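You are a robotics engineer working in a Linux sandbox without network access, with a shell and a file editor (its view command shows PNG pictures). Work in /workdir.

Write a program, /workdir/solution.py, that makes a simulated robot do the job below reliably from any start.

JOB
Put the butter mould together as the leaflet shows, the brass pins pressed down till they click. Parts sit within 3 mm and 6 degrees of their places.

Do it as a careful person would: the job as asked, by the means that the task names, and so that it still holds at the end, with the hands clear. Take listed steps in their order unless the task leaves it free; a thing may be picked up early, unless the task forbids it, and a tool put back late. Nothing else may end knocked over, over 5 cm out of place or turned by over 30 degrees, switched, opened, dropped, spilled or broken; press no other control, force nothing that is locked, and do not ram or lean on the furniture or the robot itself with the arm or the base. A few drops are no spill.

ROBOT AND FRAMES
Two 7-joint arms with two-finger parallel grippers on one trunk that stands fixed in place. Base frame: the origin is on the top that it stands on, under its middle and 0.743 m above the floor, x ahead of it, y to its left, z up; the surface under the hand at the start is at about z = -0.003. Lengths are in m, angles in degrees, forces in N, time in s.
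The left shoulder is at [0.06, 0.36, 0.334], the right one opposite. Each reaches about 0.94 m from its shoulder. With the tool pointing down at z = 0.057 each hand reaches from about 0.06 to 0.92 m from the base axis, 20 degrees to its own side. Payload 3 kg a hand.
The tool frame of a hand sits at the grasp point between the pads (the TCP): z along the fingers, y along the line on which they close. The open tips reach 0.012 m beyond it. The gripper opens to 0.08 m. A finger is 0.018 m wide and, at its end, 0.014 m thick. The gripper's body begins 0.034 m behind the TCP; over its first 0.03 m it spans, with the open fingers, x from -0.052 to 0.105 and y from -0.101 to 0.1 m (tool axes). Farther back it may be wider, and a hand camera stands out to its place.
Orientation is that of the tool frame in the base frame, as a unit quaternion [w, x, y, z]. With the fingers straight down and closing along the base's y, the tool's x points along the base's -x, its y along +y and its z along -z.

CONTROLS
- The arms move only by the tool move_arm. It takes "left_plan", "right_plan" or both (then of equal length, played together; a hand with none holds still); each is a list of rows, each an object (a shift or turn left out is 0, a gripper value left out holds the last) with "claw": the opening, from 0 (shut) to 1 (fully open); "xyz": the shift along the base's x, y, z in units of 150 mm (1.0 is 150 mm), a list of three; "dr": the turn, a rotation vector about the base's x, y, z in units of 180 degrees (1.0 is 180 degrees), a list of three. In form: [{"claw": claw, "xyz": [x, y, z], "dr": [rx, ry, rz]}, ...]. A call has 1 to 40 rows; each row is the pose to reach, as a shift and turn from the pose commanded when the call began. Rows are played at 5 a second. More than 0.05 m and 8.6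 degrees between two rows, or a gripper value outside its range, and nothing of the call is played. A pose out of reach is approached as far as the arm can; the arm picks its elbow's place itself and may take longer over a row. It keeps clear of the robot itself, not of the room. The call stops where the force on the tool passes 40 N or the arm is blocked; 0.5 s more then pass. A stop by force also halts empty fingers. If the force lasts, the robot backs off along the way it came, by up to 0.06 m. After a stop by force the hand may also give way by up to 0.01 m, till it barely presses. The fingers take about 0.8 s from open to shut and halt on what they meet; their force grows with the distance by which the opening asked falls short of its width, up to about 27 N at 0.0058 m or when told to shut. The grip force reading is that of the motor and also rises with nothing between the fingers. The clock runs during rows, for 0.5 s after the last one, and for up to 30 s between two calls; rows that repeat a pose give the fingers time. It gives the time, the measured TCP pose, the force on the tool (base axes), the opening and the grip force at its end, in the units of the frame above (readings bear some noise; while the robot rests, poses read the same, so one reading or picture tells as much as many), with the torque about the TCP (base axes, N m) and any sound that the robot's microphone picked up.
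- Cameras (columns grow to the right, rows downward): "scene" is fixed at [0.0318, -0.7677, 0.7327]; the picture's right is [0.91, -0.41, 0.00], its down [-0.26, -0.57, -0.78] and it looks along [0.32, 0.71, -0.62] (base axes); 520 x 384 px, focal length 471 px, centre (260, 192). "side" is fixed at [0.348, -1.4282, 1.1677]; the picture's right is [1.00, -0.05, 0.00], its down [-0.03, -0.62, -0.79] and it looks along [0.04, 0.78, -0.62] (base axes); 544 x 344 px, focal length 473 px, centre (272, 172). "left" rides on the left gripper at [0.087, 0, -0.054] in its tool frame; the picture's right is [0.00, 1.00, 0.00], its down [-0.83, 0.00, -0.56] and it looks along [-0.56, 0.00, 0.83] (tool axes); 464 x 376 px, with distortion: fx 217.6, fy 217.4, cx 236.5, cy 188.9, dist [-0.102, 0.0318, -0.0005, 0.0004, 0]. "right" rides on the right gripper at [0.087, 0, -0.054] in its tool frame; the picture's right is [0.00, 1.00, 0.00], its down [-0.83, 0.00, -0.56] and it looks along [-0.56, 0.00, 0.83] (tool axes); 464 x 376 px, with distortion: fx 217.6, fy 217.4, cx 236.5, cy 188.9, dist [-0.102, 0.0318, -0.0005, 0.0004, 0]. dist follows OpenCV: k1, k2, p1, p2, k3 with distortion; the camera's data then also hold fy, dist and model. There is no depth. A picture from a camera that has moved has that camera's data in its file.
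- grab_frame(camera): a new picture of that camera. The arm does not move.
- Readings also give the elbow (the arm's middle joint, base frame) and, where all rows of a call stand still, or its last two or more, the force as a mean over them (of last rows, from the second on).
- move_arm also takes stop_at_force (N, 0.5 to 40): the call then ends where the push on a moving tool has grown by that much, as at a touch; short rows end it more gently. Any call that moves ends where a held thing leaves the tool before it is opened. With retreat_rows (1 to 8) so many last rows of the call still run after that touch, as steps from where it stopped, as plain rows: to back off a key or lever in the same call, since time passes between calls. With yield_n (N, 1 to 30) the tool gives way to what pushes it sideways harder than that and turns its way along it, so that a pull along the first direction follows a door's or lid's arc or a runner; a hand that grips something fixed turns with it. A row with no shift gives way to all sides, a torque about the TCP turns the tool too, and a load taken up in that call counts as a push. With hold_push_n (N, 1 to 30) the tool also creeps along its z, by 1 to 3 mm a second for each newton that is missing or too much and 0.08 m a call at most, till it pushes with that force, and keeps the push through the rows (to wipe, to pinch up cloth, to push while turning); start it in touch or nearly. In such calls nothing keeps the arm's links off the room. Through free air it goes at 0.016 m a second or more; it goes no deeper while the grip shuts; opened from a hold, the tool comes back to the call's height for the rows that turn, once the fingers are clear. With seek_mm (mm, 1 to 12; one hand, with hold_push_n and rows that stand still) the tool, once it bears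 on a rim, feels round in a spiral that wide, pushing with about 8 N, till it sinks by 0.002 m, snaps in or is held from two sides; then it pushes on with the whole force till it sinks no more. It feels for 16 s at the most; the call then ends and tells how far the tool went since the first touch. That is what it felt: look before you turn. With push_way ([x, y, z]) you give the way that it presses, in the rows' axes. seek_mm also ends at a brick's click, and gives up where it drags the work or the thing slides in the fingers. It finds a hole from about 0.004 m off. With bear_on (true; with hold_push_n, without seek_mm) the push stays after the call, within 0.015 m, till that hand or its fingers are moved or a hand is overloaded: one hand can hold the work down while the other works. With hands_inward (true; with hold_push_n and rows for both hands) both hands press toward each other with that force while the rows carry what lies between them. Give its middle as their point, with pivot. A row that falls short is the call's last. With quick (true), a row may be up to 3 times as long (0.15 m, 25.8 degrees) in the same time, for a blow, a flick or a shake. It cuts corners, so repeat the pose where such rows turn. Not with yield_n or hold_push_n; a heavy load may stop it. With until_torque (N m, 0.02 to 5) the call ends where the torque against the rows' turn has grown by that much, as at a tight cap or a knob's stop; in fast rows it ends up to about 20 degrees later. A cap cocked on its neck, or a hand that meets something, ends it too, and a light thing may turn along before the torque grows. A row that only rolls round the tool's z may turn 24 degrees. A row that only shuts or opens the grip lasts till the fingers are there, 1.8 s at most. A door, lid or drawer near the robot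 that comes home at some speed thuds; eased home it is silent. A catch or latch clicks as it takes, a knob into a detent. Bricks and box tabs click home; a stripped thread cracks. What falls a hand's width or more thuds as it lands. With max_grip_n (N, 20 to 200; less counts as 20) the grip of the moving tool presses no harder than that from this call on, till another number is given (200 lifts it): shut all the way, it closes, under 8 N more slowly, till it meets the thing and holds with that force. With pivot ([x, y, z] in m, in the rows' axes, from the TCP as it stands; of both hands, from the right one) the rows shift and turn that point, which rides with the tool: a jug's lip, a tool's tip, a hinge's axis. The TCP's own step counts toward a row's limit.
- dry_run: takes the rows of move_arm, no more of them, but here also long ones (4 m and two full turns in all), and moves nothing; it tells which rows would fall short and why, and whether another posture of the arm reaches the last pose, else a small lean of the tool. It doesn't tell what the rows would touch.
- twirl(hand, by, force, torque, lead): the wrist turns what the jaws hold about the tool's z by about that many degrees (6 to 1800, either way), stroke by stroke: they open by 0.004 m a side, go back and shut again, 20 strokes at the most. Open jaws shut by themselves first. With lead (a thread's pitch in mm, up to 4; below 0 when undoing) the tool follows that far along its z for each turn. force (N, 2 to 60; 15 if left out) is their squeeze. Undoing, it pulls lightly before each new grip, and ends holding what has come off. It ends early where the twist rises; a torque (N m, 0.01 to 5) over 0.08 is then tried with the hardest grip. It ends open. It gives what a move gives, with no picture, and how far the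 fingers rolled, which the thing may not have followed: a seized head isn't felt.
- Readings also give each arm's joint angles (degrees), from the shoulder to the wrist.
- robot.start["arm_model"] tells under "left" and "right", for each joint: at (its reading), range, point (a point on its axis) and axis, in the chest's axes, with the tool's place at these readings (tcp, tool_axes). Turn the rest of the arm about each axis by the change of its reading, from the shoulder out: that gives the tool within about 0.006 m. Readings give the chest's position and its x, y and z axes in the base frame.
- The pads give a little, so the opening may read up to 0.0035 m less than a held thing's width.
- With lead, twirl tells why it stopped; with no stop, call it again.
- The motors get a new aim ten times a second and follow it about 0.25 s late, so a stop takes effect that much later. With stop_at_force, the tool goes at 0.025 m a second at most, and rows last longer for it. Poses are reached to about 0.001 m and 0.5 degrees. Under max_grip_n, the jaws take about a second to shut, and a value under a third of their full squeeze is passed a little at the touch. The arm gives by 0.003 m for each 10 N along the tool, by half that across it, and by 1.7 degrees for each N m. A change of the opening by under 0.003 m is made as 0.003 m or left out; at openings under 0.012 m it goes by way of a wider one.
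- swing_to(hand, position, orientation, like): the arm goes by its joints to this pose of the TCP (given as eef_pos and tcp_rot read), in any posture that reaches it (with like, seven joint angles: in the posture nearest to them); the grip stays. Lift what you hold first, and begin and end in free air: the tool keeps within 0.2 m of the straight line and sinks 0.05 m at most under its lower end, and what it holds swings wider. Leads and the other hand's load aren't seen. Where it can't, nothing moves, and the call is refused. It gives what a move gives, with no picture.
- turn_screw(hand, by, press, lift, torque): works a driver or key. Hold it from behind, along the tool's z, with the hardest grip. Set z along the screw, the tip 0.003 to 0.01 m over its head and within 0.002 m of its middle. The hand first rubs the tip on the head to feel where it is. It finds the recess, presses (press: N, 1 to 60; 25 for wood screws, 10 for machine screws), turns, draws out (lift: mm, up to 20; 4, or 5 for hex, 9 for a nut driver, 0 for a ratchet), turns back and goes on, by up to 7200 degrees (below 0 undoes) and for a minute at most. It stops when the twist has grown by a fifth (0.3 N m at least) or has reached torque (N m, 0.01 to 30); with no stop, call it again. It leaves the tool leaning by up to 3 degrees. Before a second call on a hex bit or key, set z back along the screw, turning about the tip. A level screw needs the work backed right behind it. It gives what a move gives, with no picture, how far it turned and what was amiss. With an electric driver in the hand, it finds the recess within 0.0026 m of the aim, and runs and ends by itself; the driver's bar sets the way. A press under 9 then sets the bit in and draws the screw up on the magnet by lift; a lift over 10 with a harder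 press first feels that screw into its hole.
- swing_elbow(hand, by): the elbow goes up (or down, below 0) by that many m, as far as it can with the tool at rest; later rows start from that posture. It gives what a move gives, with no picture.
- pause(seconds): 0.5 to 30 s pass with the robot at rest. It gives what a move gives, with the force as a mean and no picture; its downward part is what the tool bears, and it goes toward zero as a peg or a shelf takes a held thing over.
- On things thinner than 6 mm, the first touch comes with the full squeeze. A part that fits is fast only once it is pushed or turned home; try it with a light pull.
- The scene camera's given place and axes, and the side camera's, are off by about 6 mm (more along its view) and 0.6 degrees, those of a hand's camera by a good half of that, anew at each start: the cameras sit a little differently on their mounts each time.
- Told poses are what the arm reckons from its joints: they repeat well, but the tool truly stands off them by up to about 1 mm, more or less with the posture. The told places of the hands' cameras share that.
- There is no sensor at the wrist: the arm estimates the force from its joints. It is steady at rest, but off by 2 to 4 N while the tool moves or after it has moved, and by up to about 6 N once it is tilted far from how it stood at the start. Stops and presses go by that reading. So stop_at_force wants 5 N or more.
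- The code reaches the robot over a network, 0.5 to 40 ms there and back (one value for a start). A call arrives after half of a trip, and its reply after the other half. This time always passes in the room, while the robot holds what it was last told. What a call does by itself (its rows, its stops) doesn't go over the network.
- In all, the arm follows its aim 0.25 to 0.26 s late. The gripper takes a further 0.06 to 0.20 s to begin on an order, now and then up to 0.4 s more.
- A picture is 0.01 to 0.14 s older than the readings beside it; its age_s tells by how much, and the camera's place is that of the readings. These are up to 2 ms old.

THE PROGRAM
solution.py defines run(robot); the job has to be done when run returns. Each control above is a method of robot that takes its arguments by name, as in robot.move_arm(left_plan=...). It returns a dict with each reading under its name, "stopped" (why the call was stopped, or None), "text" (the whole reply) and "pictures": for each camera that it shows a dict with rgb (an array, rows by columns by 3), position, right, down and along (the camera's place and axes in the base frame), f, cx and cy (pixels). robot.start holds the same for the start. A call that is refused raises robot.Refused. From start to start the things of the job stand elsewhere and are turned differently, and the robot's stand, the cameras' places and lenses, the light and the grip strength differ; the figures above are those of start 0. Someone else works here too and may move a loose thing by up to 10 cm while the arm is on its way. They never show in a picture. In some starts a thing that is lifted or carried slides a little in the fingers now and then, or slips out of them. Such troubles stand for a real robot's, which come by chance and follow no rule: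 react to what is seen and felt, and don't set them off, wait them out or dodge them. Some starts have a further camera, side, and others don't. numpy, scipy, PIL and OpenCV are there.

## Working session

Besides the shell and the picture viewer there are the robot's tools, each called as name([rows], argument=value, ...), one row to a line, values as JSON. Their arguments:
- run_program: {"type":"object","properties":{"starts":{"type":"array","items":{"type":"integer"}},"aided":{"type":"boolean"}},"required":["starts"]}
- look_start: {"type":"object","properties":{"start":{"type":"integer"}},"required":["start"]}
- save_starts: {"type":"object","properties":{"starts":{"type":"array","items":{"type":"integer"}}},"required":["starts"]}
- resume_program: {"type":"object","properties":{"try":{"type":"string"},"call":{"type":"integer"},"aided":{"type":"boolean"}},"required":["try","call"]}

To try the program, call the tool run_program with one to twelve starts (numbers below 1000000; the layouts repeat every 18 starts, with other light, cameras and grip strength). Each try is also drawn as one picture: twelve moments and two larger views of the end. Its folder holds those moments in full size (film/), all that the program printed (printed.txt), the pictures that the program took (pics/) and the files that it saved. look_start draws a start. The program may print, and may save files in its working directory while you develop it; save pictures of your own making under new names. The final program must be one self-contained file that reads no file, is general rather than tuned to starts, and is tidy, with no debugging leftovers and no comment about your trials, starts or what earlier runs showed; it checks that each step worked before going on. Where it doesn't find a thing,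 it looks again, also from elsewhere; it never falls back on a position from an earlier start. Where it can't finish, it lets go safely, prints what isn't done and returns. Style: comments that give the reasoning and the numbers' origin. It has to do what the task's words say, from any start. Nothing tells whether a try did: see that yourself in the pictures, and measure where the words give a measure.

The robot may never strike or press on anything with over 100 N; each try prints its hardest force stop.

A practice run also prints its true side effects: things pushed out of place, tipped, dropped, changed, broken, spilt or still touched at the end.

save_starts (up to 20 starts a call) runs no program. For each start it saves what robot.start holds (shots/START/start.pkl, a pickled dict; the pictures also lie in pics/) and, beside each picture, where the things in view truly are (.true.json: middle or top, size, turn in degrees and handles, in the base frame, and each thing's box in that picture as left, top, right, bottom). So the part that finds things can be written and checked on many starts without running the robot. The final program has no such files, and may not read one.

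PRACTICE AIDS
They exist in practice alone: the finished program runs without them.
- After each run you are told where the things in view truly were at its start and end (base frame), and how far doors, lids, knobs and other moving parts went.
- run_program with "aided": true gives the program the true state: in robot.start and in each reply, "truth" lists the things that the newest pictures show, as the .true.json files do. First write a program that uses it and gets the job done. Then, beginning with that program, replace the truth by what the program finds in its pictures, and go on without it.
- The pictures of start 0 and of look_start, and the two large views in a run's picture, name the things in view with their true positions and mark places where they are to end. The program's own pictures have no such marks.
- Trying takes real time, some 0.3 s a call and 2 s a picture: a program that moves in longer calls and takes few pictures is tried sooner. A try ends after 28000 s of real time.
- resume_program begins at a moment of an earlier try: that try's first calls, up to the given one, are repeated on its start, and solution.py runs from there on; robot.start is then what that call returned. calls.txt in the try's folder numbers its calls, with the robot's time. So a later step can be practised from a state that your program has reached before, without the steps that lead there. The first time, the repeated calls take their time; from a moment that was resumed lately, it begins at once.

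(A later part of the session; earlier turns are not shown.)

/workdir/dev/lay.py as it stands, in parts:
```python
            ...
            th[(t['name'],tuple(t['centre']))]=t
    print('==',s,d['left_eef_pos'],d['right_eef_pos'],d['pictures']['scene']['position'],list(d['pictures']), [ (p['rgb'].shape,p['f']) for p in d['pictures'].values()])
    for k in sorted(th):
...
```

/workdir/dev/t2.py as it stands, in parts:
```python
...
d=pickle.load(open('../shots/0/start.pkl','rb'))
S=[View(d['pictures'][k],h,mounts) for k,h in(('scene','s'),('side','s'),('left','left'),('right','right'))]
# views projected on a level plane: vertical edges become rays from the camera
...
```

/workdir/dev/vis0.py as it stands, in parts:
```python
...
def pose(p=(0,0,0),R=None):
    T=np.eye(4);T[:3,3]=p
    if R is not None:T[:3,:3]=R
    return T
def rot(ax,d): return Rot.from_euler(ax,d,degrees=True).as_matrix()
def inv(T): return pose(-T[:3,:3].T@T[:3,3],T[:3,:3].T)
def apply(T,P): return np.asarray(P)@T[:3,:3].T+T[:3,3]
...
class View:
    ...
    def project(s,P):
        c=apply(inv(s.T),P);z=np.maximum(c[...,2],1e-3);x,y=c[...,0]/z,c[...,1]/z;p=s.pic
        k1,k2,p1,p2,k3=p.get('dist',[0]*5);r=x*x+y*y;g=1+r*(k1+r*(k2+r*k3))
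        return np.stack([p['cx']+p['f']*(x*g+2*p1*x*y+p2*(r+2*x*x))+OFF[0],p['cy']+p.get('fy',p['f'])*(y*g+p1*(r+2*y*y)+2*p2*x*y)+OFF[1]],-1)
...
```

View /workdir/dev/a.png

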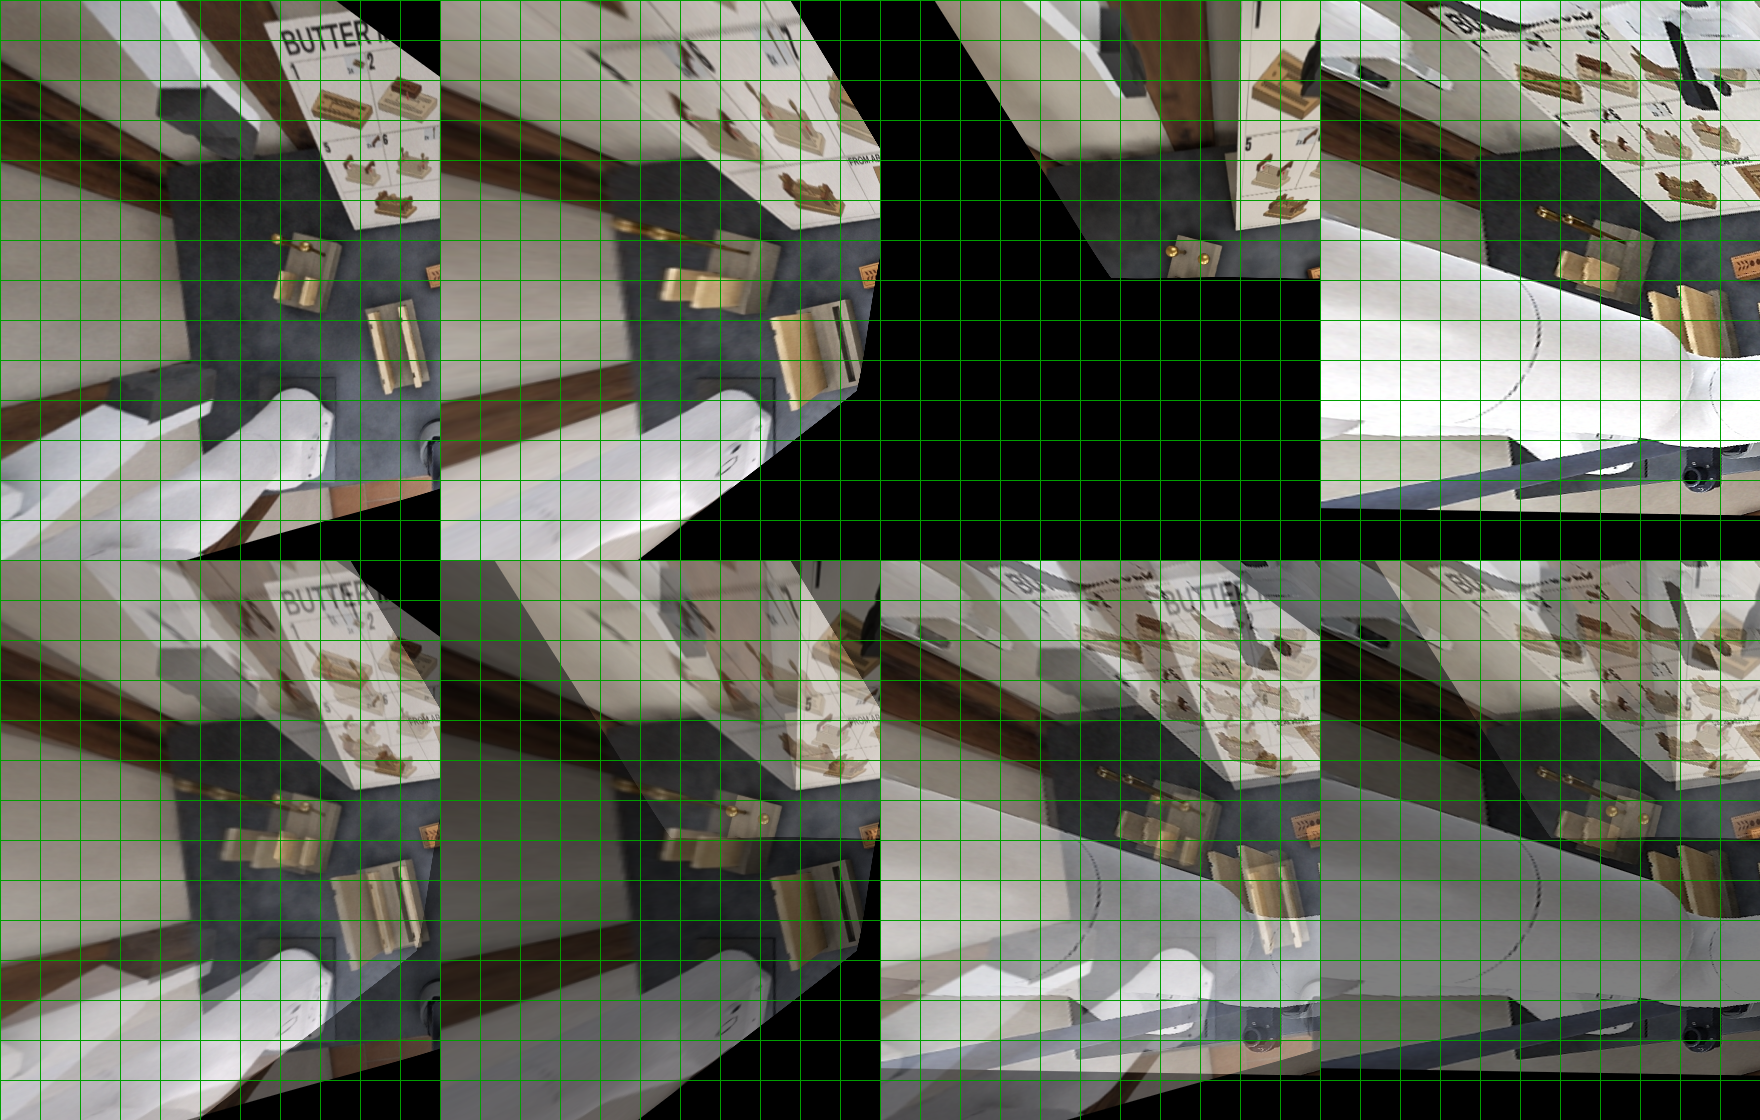

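View /workdir/dev/b.png

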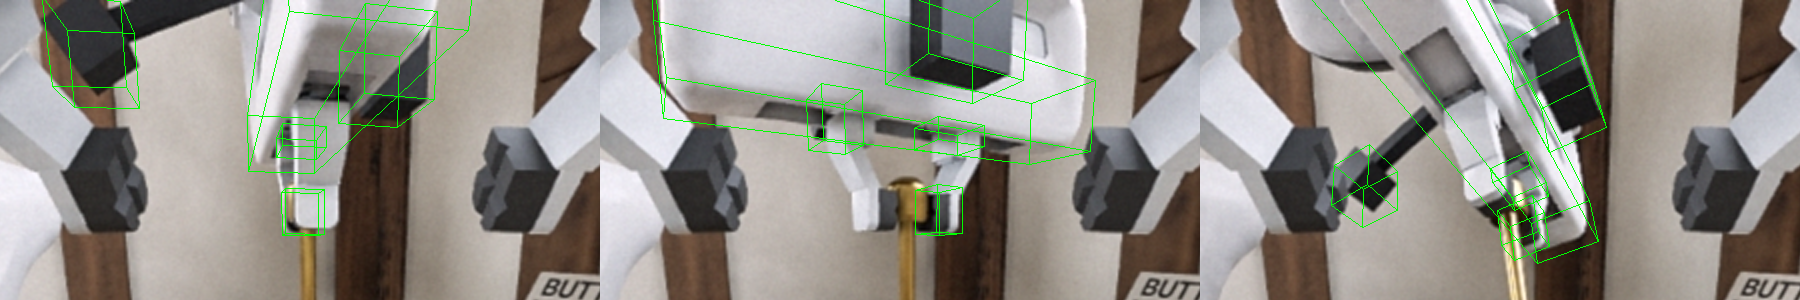

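```bash
cd /workdir/dev; cat > t1.py <<'E'
from vis0 import *
import json,glob
ims=[]
X,Y=np.meshgrid(np.arange(.2,-.9,-.004),np.arange(1.,-.2,-.004),indexing='ij');P=np.stack([X,Y,0*X-.005],-1)
for s in (0,1,2,3,4,23,6,25,8,9,10,11,12,13,14,15,16,17):
    d=pickle.load(open(f'../shots/{s}/start.pkl','rb'))
    t=[t for f in glob.glob(f'../shots/{s}/pics/*.true.json') for t in json.load(open(f))['things'] if t['name']=='leaflet'][0]
    F=pose((*t['centre'][:2],0),rot('z',t['yaw']+90))
    v=View(d['pictures']['scene'],'s',{'s':np.zeros(6)});uv=v.project(apply(F,P)).astype(np.float32)
    im=cv2.remap(v.pic['rgb'][:,:,::-1],uv[...,0],uv[...,1],1)
    im[::25]=(0,160,0);im[:,::25]=(0,160,0);im[:,100]=(0,255,255)
    for p,c in(((.06,.36,0),(0,0,255)),(d['left_elbow'],(255,0,0)),(d['left_eef_pos'],(0,128,255))):
        x,y,_=apply(inv(F),p);cv2.circle(im,(int((1-y)/.004),int((.2-x)/.004)),4,c,2)
    print(s,apply(inv(F),(.06,.36,0)).round(2)[:2],apply(inv(F),(.06,-.36,0)).round(2)[:2],d['left_joint angles'])
    cv2.putText(im,str(s),(5,25),0,1,(0,0,255),2);ims.append(im)
cv2.imwrite('a.png',np.vstack([np.hstack(ims[i:i+6]) for i in(0,6,12)]))
E
python3 t1.py
```

```text
0 [-0.54  0.42] [-0.64 -0.29] [8.2, -3.8, 4.9, 131.8, 0.4, 52.0, 12.8]
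1 [-0.24  0.6 ] [-0.62 -0.02] [20.3, 1.8, 4.7, 126.4, -0.2, 51.8, 25.1]
2 [-0.52  0.37] [-0.58 -0.35] [6.8, 7.0, 5.7, 109.4, -0.8, 63.6, 12.8]
3 [-0.64  0.12] [-0.55 -0.59] [-35.2, -26.3, 0.8, 150.3, 0.3, 56.0, -34.8]
4 [-0.61  0.17] [-0.56 -0.55] [4.7, -50.1, -19.4, 163.3, -16.3, 66.2, -1.4]
23 [-0.61  0.1 ] [-0.46 -0.61] [-21.2, -35.3, 3.8, 162.3, 2.7, 53.0, -19.8]
6 [-0.44  0.67] [-0.6  -0.04] [22.6, 4.6, 5.5, 120.8, -0.5, 54.6, 28.4]
25 [-0.2   0.58] [-0.64  0.01] [-1.6, 36.1, 50.8, 97.1, -31.2, 61.9, 59.0]
8 [-0.24  0.5 ] [-0.63 -0.1 ] [25.3, 1.3, 9.6, 131.9, -0.3, 46.8, 35.3]
9 [-0.59  0.57] [-0.59 -0.15] [31.8, 24.1, 0.6, 99.0, -0.2, 57.0, 32.6]
10 [-0.55  0.15] [-0.51 -0.56] [-21.2, -36.9, 3.8, 160.8, 2.7, 56.1, -19.7]
11 [-0.48  0.56] [-0.59 -0.15] [38.7, 9.1, 3.0, 120.2, -0.6, 50.7, 42.1]
12 [-0.26  0.49] [-0.64 -0.12] [10.6, -8.7, 7.0, 135.1, 1.3, 53.6, 16.7]
13 [-0.65  0.18] [-0.54 -0.53] [-29.7, -22.0, 1.8, 154.7, 0.9, 47.4, -28.7]
14 [-0.51  0.67] [-0.63 -0.04] [-4.8, 32.7, 52.0, 100.5, -29.0, 61.3, 57.3]
15 [-0.66  0.56] [-0.54 -0.15] [37.4, 11.9, 6.2, 102.1, -1.4, 66.1, 44.0]
16 [-0.54  0.08] [-0.56 -0.64] [-88.9, -22.5, 0.1, 141.1, 0.1, 61.5, -88.9]
17 [-0.61  0.11] [-0.52 -0.6 ] [-28.3, -39.2, 0.3, 156.4, 0.2, 62.8, -28.2]
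```

View /workdir/dev/a.png

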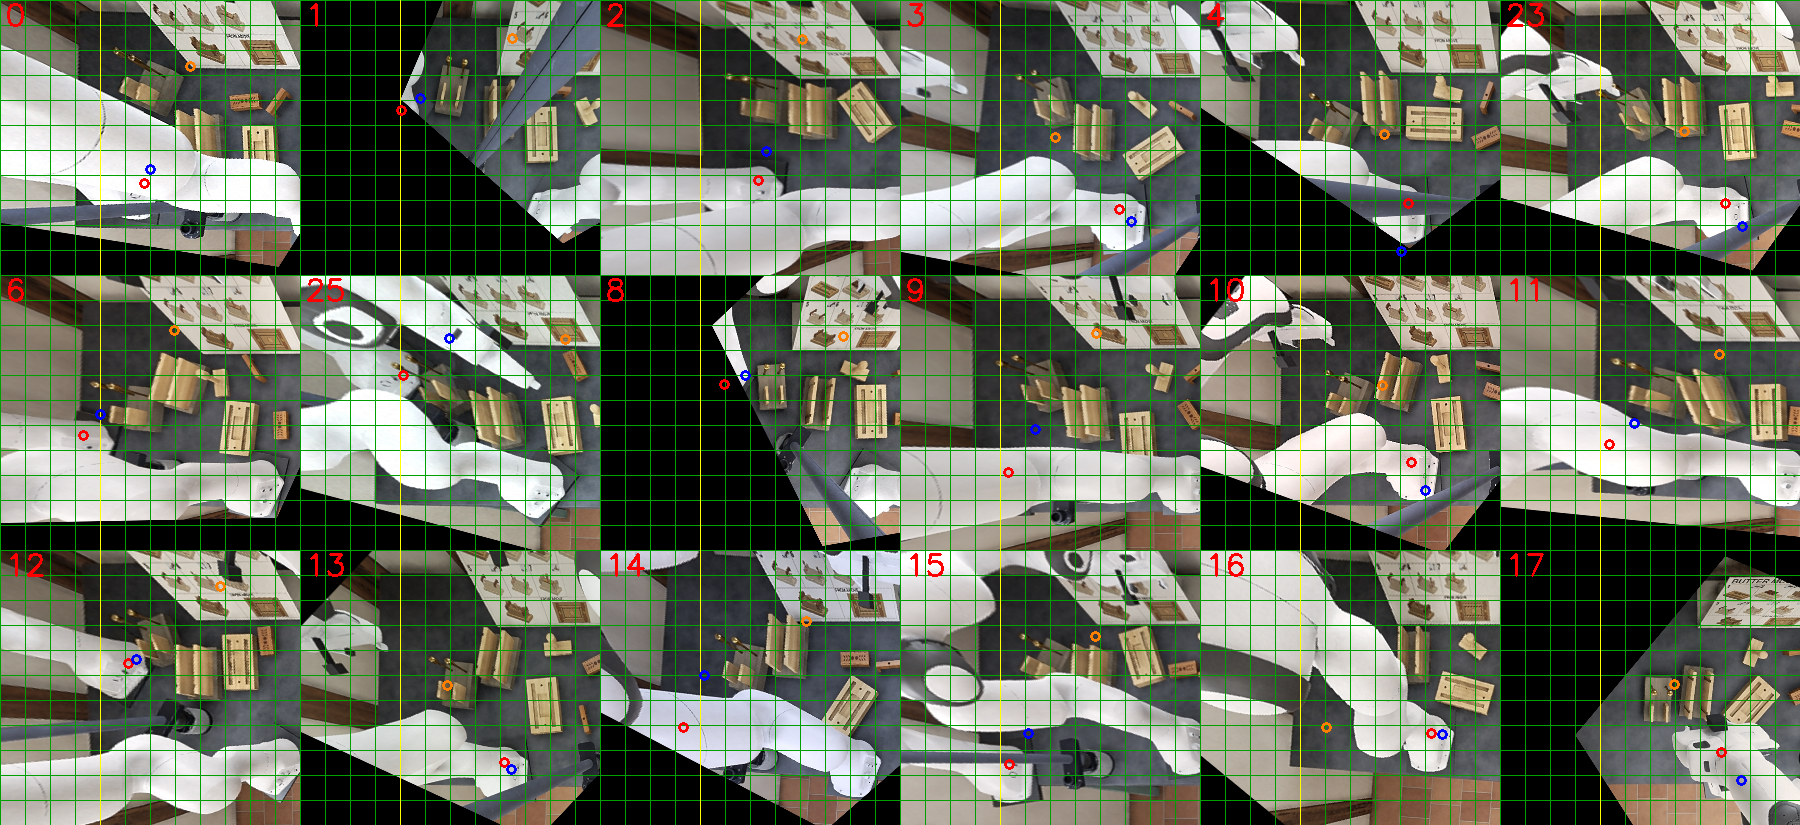

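```bash
cd /workdir; ls; ls dev runs; cat dev/vis0.py
```

```text
dev
pics
runs
shots
solution.py
start0
dev:
a.png
all_scene.png
b.png
kin0.py
lay.py
lay.txt
layouts.png
lib0.py
ov
plot.py
shapefit.py
shapefit2.py
sheet.py
t1.py
t2.py
vis0.py

runs:
002_start1
003_start0
004_start0
005_start0
007_start0
008_start0
import numpy as np, cv2, itertools, pickle
from scipy.spatial import ConvexHull
from scipy.spatial.transform import Rotation as Rot
from scipy.ndimage import map_coordinates
MM=1e-3
def pose(p=(0,0,0),R=None):
    T=np.eye(4);T[:3,3]=p
    if R is not None:T[:3,:3]=R
    return T
def rot(ax,d): return Rot.from_euler(ax,d,degrees=True).as_matrix()
def inv(T): return pose(-T[:3,:3].T@T[:3,3],T[:3,:3].T)
def apply(T,P): return np.asarray(P)@T[:3,:3].T+T[:3,3]
def nudge(d): return pose(d[:3],Rot.from_rotvec(d[3:]).as_matrix())
def gap(T): return np.r_[T[:3,3],Rot.from_matrix(T[:3,:3]).as_rotvec()]
def q2R(q): return Rot.from_quat([q[1],q[2],q[3],q[0]]).as_matrix()
def box(x,y,z,c=0):
    r=[np.array(a if np.ndim(a) else(-a/2,a/2),float) for a in(x,y,z)]
    out=[]
    for k in itertools.product((0,1),repeat=3):
        p=np.array([r[i][k[i]] for i in range(3)]);s=1-2*np.array(k)
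        out+= [p+c*s*(1-e) for e in np.eye(3)] if c else [p]
    return np.array(out)*MM
def lathe(prof,n=24):
    a=np.arange(n)*2*np.pi/n
    return np.vstack([np.c_[r*np.cos(a),r*np.sin(a),np.full(n,z)] for r,z in prof])*MM
def ring(x,y,z,r): return lathe([(r,z)],16)+np.array([x,y,0])*MM
def frame(x,y,z,l,w): return np.array([(x+i*l/2,y+j*w/2,z) for i,j in((1,1),(-1,1),(-1,-1),(1,-1))])*MM
class Shape:
    def __init__(s,solids,marks=()):
        s.planes=[];E=[];N=[];O=[];k=0
        for m,V in enumerate(solids):
            h=ConvexHull(V);s.planes.append(np.unique(h.equations.round(6),axis=0))
            for f,nb in enumerate(h.neighbors):
                for i,g in enumerate(nb):
                    if g>f and h.equations[f,:3]@h.equations[g,:3]<.9999:
                        E.append(np.delete(h.simplices[f],i)+k);N.append((h.equations[f,:3],h.equations[g,:3]));O.append(m)
            k+=len(V)
        for V in marks:
            for i in range(len(V)):E.append((k+i,k+(i+1)%len(V)));N.append(((0,0,1),(0,0,1)));O.append(-1)
            k+=len(V)
        s.V=np.vstack(list(solids)+list(marks));s.E=np.array(E);s.N=np.array(N,float);s.O=np.array(O);s.solids=solids
    def hides(s,eye,P,own=None,grow=.0003):
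        hid=np.zeros(len(P),bool)
        for m,pl in enumerate(s.planes):
            a=P@pl[:,:3].T+pl[:,3]-grow;b=pl[:,:3]@eye+pl[:,3]-grow
            with np.errstate(all='ignore'):t=a/(a-b)
            lo=np.where(a>0,t,0).max(1);hi=np.where(b>0,t,1).min(1)
            h=(lo<=hi)&~((a>0)&(b>0)).any(1)
            hid|=h if own is None else h&(own!=m)
        return hid
    def samples(s,eye,step):
        A,B=s.V[s.E[:,0]],s.V[s.E[:,1]];to=eye-(A+B)/2;d=np.linalg.norm(to,axis=1)
        fr=np.einsum('ijk,ik->ij',s.N,to)/d[:,None]
        sil=(fr[:,0]>0)!=(fr[:,1]>0)
        crease=(fr>.12).all(1)&((np.einsum('ij,ij->i',s.N[:,0],s.N[:,1])<.3)|(s.O<0))
        e=np.flatnonzero(sil|crease)
        c=np.r_[0,np.cumsum(np.linalg.norm(np.cross(B-A,to),axis=1)[e]/d[e]**2/step)]
        u=np.arange(.5,c[-1]);i=np.searchsorted(c,u)-1;t=(u-c[i])/(c[i+1]-c[i]);e=e[i]
        P=A[e]+(B-A)[e]*t[:,None];ok=~s.hides(eye,P+(s.O[e]<0)[:,None]*np.array([0,0,.0005]),s.O[e])
        e,t=e[ok],t[ok]
        return P[ok],(B-A)[e],s.N[e].sum(1),sil[e],e,t
class Body:
    def __init__(s,kind,T):s.kind=kind;s.T=T
class View:
    def __init__(s,pic,hand,mounts,tool=None,w=.08):
        s.pic=pic;s.hand=hand;s.mounts=mounts;s.tool=tool;s.w=w
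        R=Rot.from_matrix(np.c_[pic['right'],pic['down'],pic['along']]).as_matrix()
        s.told=pose(pic['position'],R);s.jit=np.zeros(6)
        s.img=cv2.GaussianBlur(pic['rgb'].astype(np.float32),(0,0),.6)
    @property
    def T(s):return s.told@nudge(s.mounts[s.hand]+s.jit)
    def project(s,P):
        c=apply(inv(s.T),P);z=np.maximum(c[...,2],1e-3);x,y=c[...,0]/z,c[...,1]/z;p=s.pic
        k1,k2,p1,p2,k3=p.get('dist',[0]*5);r=x*x+y*y;g=1+r*(k1+r*(k2+r*k3))
        return np.stack([p['cx']+p['f']*(x*g+2*p1*x*y+p2*(r+2*x*x))+OFF[0],p['cy']+p.get('fy',p['f'])*(y*g+p1*(r+2*y*y)+2*p2*x*y)+OFF[1]],-1)
OFF=[-.5,-.5]
def fingers(w):
    w=w*500
    return Shape([np.vstack([box(19,(s*w,s*(w+15)),(-10,11)),box(23,(s*w,s*(w+28)),(-50,-30))]) for s in(1,-1)]+[box(44,204,(-60,-36))])
def sample(img,uv): return cv2.remap(img,uv[...,0].astype(np.float32),uv[...,1].astype(np.float32),cv2.INTER_CUBIC,borderMode=cv2.BORDER_REPLICATE)
def edges(v,b,bodies,SH,rng):
    eye=v.T[:3,3];P,D,N,sil,e,t=SH[b.kind].samples(apply(inv(b.T),eye),3/v.pic['f'])
    X=apply(b.T,P);uv=v.project(X);H,W=v.img.shape[:2]
    ok=(uv>4).all(1)&(uv<(W-5,H-5)).all(1)&(apply(inv(v.T),X)[:,2]>.02)
    for o in bodies:
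        if o is not b and ok.any(): ok[ok]=~SH[o.kind].hides(apply(inv(o.T),eye),apply(inv(o.T),X[ok]),grow=.001)
    if not hasattr(v,'fs'):v.fs=fingers(v.w)
    if ok.any():ok[ok]=~v.fs.hides(apply(inv(v.tool),eye),apply(inv(v.tool),X[ok]),grow=.002)
    if ok.sum()<3:return None
    P,D,N,sil,e,t,X,uv=[a[ok] for a in(P,D,N,sil,e,t,X,uv)]
    J=np.stack([(v.project(X+d)-uv)/1e-5 for d in np.eye(3)*1e-5],2)
    tg=np.einsum('nij,nj->ni',J,D@b.T[:3,:3].T);tg/=np.linalg.norm(tg,axis=1)[:,None];n=tg[:,::-1]*(1,-1)
    g=np.einsum('ni,nij->nj',n,J);sg=np.where(np.einsum('ni,ni->n',g,N@b.T[:3,:3].T)<0,-1,1)[:,None];n=n*sg;g=g*sg
    s=np.arange(-rng-1,rng+1.01,.5)
    pr=sum(sample(v.img,(uv+k*tg)[:,None]+s[None,:,None]*n[:,None]) for k in(-1,0,1))/3
    G=np.linalg.norm(pr[:,2:]-pr[:,:-2],axis=2);s=s[2:-2]
    pk=(G[:,1:-1]>=G[:,:-2])&(G[:,1:-1]>G[:,2:])
    sc=G[:,1:-1]*pk*np.exp(-.5*(s/rng*1.5)**2);i=sc.argmax(1);k=np.arange(len(i))
    a,m,c=G[k,i],G[k,i+1],G[k,i+2];r=s[i]+.25*np.clip((a-c)/np.minimum(a-2*m+c,-1e-6),-1,1)
    w=np.clip((m-4)/15,0,1)*pk[k,i]
    return dict(P=P,X=X,uv=uv,n=n,g=g,r=r,w=w,e=e,t=t,sil=sil)
def overlay(v,obs,k=3):
    im=cv2.resize(v.pic['rgb'][:,:,::-1].copy(),None,fx=k,fy=k,interpolation=cv2.INTER_CUBIC)
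    for o in obs:
        if o is None: continue
        for u,r,w in zip(o['uv'],o['r'],o['w']):
            cv2.circle(im,tuple(np.round(((u+.5)*k-.5)*16).astype(int)),16,(0,255,0) if abs(r)<.5 and w>.2 else(0,0,255),-1,cv2.LINE_AA,4)
    return im
```

```bash
cd /workdir; cat dev/kin0.py; cat dev/shapefit2.py
```

```text
class Chain:
    def __init__(s,model,chest):
        s.at=np.radians(model['at']);s.lim=np.radians(model['range'])
        s.axis=np.array(model['axis'])@chest[:3,:3].T;s.axis/=np.linalg.norm(s.axis,axis=1)[:,None]
        s.point=apply(chest,model['point'])
        s.tool=chest@pose(model['tcp'],Rot.from_matrix(np.array(model['tool_axes']).T).as_matrix())
        s.K=np.array([np.cross(np.eye(3),a) for a in s.axis])
    def fk(s,q):
        q=np.atleast_2d(q);d=q-s.at;R=np.tile(np.eye(3),(len(q),1,1));t=np.zeros((len(q),3));P=[];A=[]
        for i in range(7):
            p=R@s.point[i]+t;P.append(p);A.append(R@s.axis[i]);K=s.K[i]
            R=R@(np.eye(3)+np.sin(d[:,i,None,None])*K+(1-np.cos(d[:,i,None,None]))*(K@K));t=p-R@s.point[i]
        T=np.tile(np.eye(4),(len(q),1,1));T[:,:3,:3]=R;T[:,:3,3]=t
        return T@s.tool,np.stack(P,1),np.stack(A,1)
    def ik(s,T,q,free=(0,1,3,4,5,6)):
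        q=np.array(np.atleast_2d(q));free=list(free);T=np.broadcast_to(T,(len(q),4,4))
        for _ in range(30):
            F,P,A=s.fk(q)
            e=np.c_[T[:,:3,3]-F[:,:3,3],.3*Rot.from_matrix(T[:,:3,:3]@F[:,:3,:3].transpose(0,2,1)).as_rotvec()]
            J=np.concatenate([np.cross(A,F[:,None,:3,3]-P),.3*A],2)[:,free]
            d=np.linalg.solve(J@J.transpose(0,2,1)+(1e-5+.05*(e*e).sum(1))[:,None,None]*np.eye(len(free)),J@e[:,:,None])[:,:,0]
            q[:,free]+=d/np.maximum(1,abs(d).max(1)/.5)[:,None]
        q[:,6]=(q[:,6]-s.lim[6].mean()+np.pi)%(2*np.pi)-np.pi+s.lim[6].mean()
        return q,np.linalg.norm(e,axis=1)
DOWN=np.diag([-1.,1,-1])
class Arm:
    def __init__(s,robot,h):
        s.r=robot;s.h=h;s.last=st=robot.start;s.ch=Chain(st['arm_model'][h],pose(st['chest position'],np.array(st['chest axes']).T));s.cmd=s.T
    @property
    def T(s):return pose(s.last[s.h+'_eef_pos'],q2R(s.last[s.h+'_tcp_rot']))
    @property
    def q(s):return np.radians(s.last[s.h+'_joint angles'])
    def rep(s,n,o,T):
        t0=s.last['time'];s.last=o;s.cmd=T
        print(s.h,n,'t',o['time'],T[:3,3].round(4),'err',((s.T-T)[:3,3]*1e3).round(1),np.degrees(gap(inv(T)@s.T)[3:]).round(2),o['stopped'],o[s.h+'_joint angles'],o[s.h+'_wrist_force'],o[s.h+'_gripper_width'],o[s.h+'_grasp_force'],'fk',((s.ch.fk(s.q)[0][0]-s.T)[:3,3]*1e3).round(1),[l for l in o['text'].split('\n') if not l.startswith(('time','left_','right_','chest','left joints','right joints'))])
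    def swing(s,T):
        d=T[:3,3]-s.ch.point[0];az=np.arctan2(d[1],d[0])*s.ch.axis[0,2]
        q,e=s.ch.ik(T,[az,0,0,2.2,0,.9,0]);print('plan',np.degrees(q[0]).round(1),e.round(4))
        x=Rot.from_matrix(T[:3,:3]).as_quat()
        s.rep('swing',s.r.swing_to(hand=s.h,position=list(T[:3,3]),orientation=list(x[[3,0,1,2]]),like=list(np.degrees(q[0]))),T)
    def go(s,T,claw=None,step=.03,**kw):
        d=(T-s.cmd)[:3,3];rv=Rot.from_matrix(T[:3,:3]@s.cmd[:3,:3].T).as_rotvec()
        n=int(max(1,np.ceil(np.linalg.norm(d)/step),np.ceil(np.degrees(np.linalg.norm(rv))/8)))
        rows=[dict(xyz=list(d*(i+1)/n/.15),dr=list(rv*(i+1)/n/np.pi)) for i in range(n)]
        if claw is not None:
            for r in rows:r['claw']=claw
        s.rep('go',s.r.move_arm(**{s.h+'_plan':rows},**kw),T)
    def shot(s,name=''):
        o=s.r.grab_frame(camera=s.h);L=s.last
        PICS.append(dict(name=name,h=s.h,pic=o['pictures'][s.h],p=L[s.h+'_eef_pos'],q=L[s.h+'_tcp_rot'],w=L[s.h+'_gripper_width'],truth=o.get('truth'),last={k:v for k,v in L.items() if k!='pictures'}))
PICS=[]
def campose(target,yaw,pitch,dist):
    R=rot('z',yaw)@rot('y',34.2-pitch)@DOWN
    return pose(np.array(target)-R@[-.5625,0,.8268]*dist-R@[.087,0,-.054],R)
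def up(T,z):return pose((0,0,z))@T
def TT(o,name): return [t for t in o['truth'] if t['name']==name]
from vis0 import *
import vis0,sys
TH=dict(bl=210,bw=116,bh=22,sy=33,sl=177.5,sw=15.5,rl=93,rw=37,hx=78,hr=4.6,
 kl=108,kw=50,k0=5.5,k1=21.5,kc=1,kb=.3,tl=92,tw=36,tc=1, dl=176,dt=14,dh=64,gx=60.5,gw=11.3,gd=5,dc=1.2,db=.4,gc=.5, et=10,ew=61,eh=56,ec=1.5,eb=.5,
 yt=18,yl=104,yh=36,yb=20,yi=41,yf=43.5,yc=5,yr=4.7, pl=107,pw=49,ph=11,pc=1,pb=1,kr=14.7,kr1=14.7,kz00=50,kz0=57,kz1=74,kz2=78,kr2=11,kz3=80,sr=9,
 nr=4,nr0=2.5,nz=4,hR=10,h0=88,hr0=9,h00=86,h1=102,h2=106,hr2=5,Ll=200,Lw=116,Lh=20,Sl=170,Sw=104,Sh=30)
def slab(x,y,z,top=0,bot=0):
    return np.vstack([frame(0,0,z[0],x-2*bot,y-2*bot),frame(0,0,z[0]+bot,x,y),frame(0,0,z[1]-top,x,y),frame(0,0,z[1],x-2*top,y-2*top)])
def geo(t):
    t=type('t',(),t)
    y0=t.dt/2-t.gd;S=slab(t.dl,t.dt,(0,t.dh),t.dc,t.db);S2=slab(t.dl,t.dt,(0,t.dh),t.gc,t.db)
    return {
 'butter mould base':([box(t.bl,t.bw,(0,t.bh))],[frame(0,s*t.sy,t.bh,t.sl,t.sw) for s in(1,-1)]+[frame(0,0,t.bh,t.rl,t.rw)]+[ring(s*t.hx,0,t.bh,t.hr) for s in(1,-1)]),
 'carved print block':([slab(t.kl,t.kw,(t.k0,t.k1),t.kc,t.kb),slab(t.tl,t.tw,(0,t.k0),0,t.tc)],[]),
 'grooved side':([np.minimum(S,[1,y0*MM,1])]+[np.clip(S2,[a*MM,y0*MM,-1],[b*MM,1,1]) for a,b in((-99,-t.gx-t.gw/2),(-t.gx+t.gw/2,t.gx-t.gw/2),(t.gx+t.gw/2,99))],[]),
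 'end piece':([slab(t.et,t.ew,(0,t.eh),t.ec,t.eb)],[]),
 'wooden yoke':([box(t.yt,t.yl,(t.yb,t.yh))]+[np.vstack([box(t.yt,(s*t.yi,s*t.yl/2),(t.yc,t.yb)),box(t.yt,(s*t.yf,s*t.yl/2),(0,1))]) for s in(1,-1)],[ring(0,0,t.yh,t.yr)]),
 'butter presser':([slab(t.pl,t.pw,(0,t.ph),t.pc,t.pb),lathe([(t.sr,t.ph),(t.sr,t.kz00)]),lathe([(t.sr,t.kz00),(t.kr,t.kz0),(t.kr1,t.kz1),(t.kr2,t.kz2),(2,t.kz3)])],[]),
 'brass pin':([lathe([(t.nr0,0),(t.nr,t.nz),(t.nr,t.h00)]),lathe([(t.hr0,t.h00),(t.hR,t.h0),(t.hR,t.h1),(t.hr2,t.h2)])],[]),
 'long drainer':([box(t.Lw,t.Ll,(0,t.Lh))],[]),'short drainer':([box(t.Sw,t.Sl,(0,t.Sh))],[])}
pics,tr=pickle.load(open('../runs/005_start0/parts.pkl','rb'))
mounts={'left':np.array([2,.5,-5,8,-4,-3])*1e-3,'right':np.array([2,-2.4,1.5,3.6,2,0])*1e-3}
mk=lambda x:View(x['pic'],x['h'],mounts,pose(x['p'],q2R(x['q'])),x['w'])
views=[mk(x) for i,x in enumerate(pics) if i not in(11,28,29,30)]
bodies=[Body(t['name'],pose([*t['centre'][:2],t['centre'][2]-t['size'][2]/2],rot('z',t['yaw']))) for t in tr if t['name']!='leaflet']
for v in views:v.bodies=list(bodies)
for b in bodies:b.held=False
p2,_=pickle.load(open('../runs/008_start0/parts.pkl','rb'));DOWN=np.diag([-1.,1,-1])
for i0,yaw,z,sg in((4,0,.0525,1),(10,90,.044,1),(16,90,.0945,1),(22,180,.017,-1),(28,90,.068,-1)):
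    c=[.4,.06*sg,.3];G=pose((0,0,z),rot('z',yaw)@DOWN)
    for ids,T in(([0],mk(p2[i0]).tool),([1],pose(c,DOWN)),([2],pose(c,rot('z',-70*sg)@DOWN)),([3,4],mk(p2[i0+4]).tool)):
        if i0==28 and ids!=[0]:G=pose((0,0,.07),rot('z',95)@DOWN)
        b=Body(p2[i0]['name'][5:],T@inv(G));b.held=True;bodies.append(b)
        for i in ids:v=mk(p2[i0+i]);v.bodies=[b];views.append(v)
T0=[b.T.copy() for b in bodies];keys=list(TH);TH0=dict(TH)
def allV(th): return {k:np.vstack(a+b) for k,(a,b) in geo(th).items()}
tz=-.003
for it,rng in enumerate([8,8,6,5,4,3,3,2,2,2,2,1.5,1.5,1.5]):
    SH={k:Shape(*g) for k,g in geo(TH).items()};V0=allV(TH);dV=[allV({**TH,k:TH[k]+.01}) for k in keys]
    dV={k:np.stack([(d[k]-V0[k])/.01 for d in dV],2) for k in V0}
    nb,nv=len(bodies),len(views);n=12+6*nb+6*nv+len(keys)+1;H=np.zeros((n,n));gv=np.zeros(n);rs=[];OB=[]
    for vi,v in enumerate(views):
        OB.append([])
        for bi,b in enumerate(bodies):
            o=edges(v,b,v.bodies,SH,rng) if b in v.bodies else None
            if o is None:continue
            OB[-1].append(o)
            gb=o['g']@b.T[:3,:3];gc=o['g']@v.T[:3,:3];Jc=-np.c_[gc,np.cross(apply(inv(v.T),o['X']),gc)]
            E=SH[b.kind].E[o['e']];dP=dV[b.kind][E[:,0]]*(1-o['t'])[:,None,None]+dV[b.kind][E[:,1]]*o['t'][:,None,None]
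            J=np.c_[Jc,gb,np.cross(o['P'],gb),Jc,np.einsum('ni,nik->nk',gb,dP)]
            ix=np.r_[np.arange(6)+6*(v.hand=='right'),12+6*bi+np.arange(6),12+6*nb+6*vi+np.arange(6),12+6*nb+6*nv+np.arange(len(keys))]
            w=o['w']/(1+(o['r']/(rng/5))**2)/.5**2
            H[np.ix_(ix,ix)]+=J.T@(J*w[:,None]);gv[ix]+=J.T@(w*o['r']);rs.append(o['r'][o['w']>.5])
    def prior(i,val,sig):
        i=np.arange(len(val))+i;H[i,i]+=1/np.square(sig);gv[i]-=val/np.square(sig)
    prior(0,mounts['left'],[.003]*3+[.006]*3);prior(6,mounts['right'],[.003]*3+[.006]*3)
    for bi,b in enumerate(bodies):
        if b.held: prior(12+6*bi,gap(inv(T0[bi])@b.T),[.001]*3+[.015]*3);continue
        flat=b.kind not in('grooved side','end piece','brass pin')
        prior(12+6*bi,gap(inv(T0[bi])@b.T),[.002,.002,.002 if flat else .0005]+[1e-4 if flat else .01]*2+[.02])
        if flat:
            j=np.zeros(n);j[12+6*bi+2]=1;j[-1]=-1;H+=np.outer(j,j)*1e10;gv-=j*(b.T[2,3]-tz)*1e10
    for vi,v in enumerate(views):prior(12+6*nb+6*vi,v.jit,[.0004]*3+[.0015]*3)
    prior(12+6*nb+6*nv,np.array([TH[k]-TH0[k] for k in keys]),[.001 if it<3 or k in('bl','Ll','Sl','yl','dh','eh','h2','kz3') else 1 for k in keys])
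    d=np.linalg.solve(H,gv);mounts['left']+=d[:6];mounts['right']+=d[6:12];tz+=d[-1]
    for bi,b in enumerate(bodies):b.T=b.T@nudge(d[12+6*bi:][:6])
    for vi,v in enumerate(views):v.jit+=d[12+6*nb+6*vi:][:6]
    for i,k in enumerate(keys):TH[k]=max(.05,TH[k]+d[12+6*nb+6*nv+i])
    rs=np.concatenate(rs);print(rng,len(rs),np.median(abs(rs)).round(3))
U=np.array([1e3]*3+[57.3]*3);np.set_printoptions(suppress=True,linewidth=200)
print({k:round(float(x),2) for k,x in TH.items()},tz)
for h in mounts:print(h,(mounts[h]*U).round(2))
for b,T in zip(bodies,T0):print(b.kind,((b.T-T)[:3,3]*1e3).round(2),(gap(inv(T)@b.T)*U)[3:].round(2))
print('jit',(np.array([v.jit for v in views]).std(0)*U).round(3))
for i,(v,o) in enumerate(zip(views,OB)):cv2.imwrite(f'ov/{i}.png',overlay(v,o))
```

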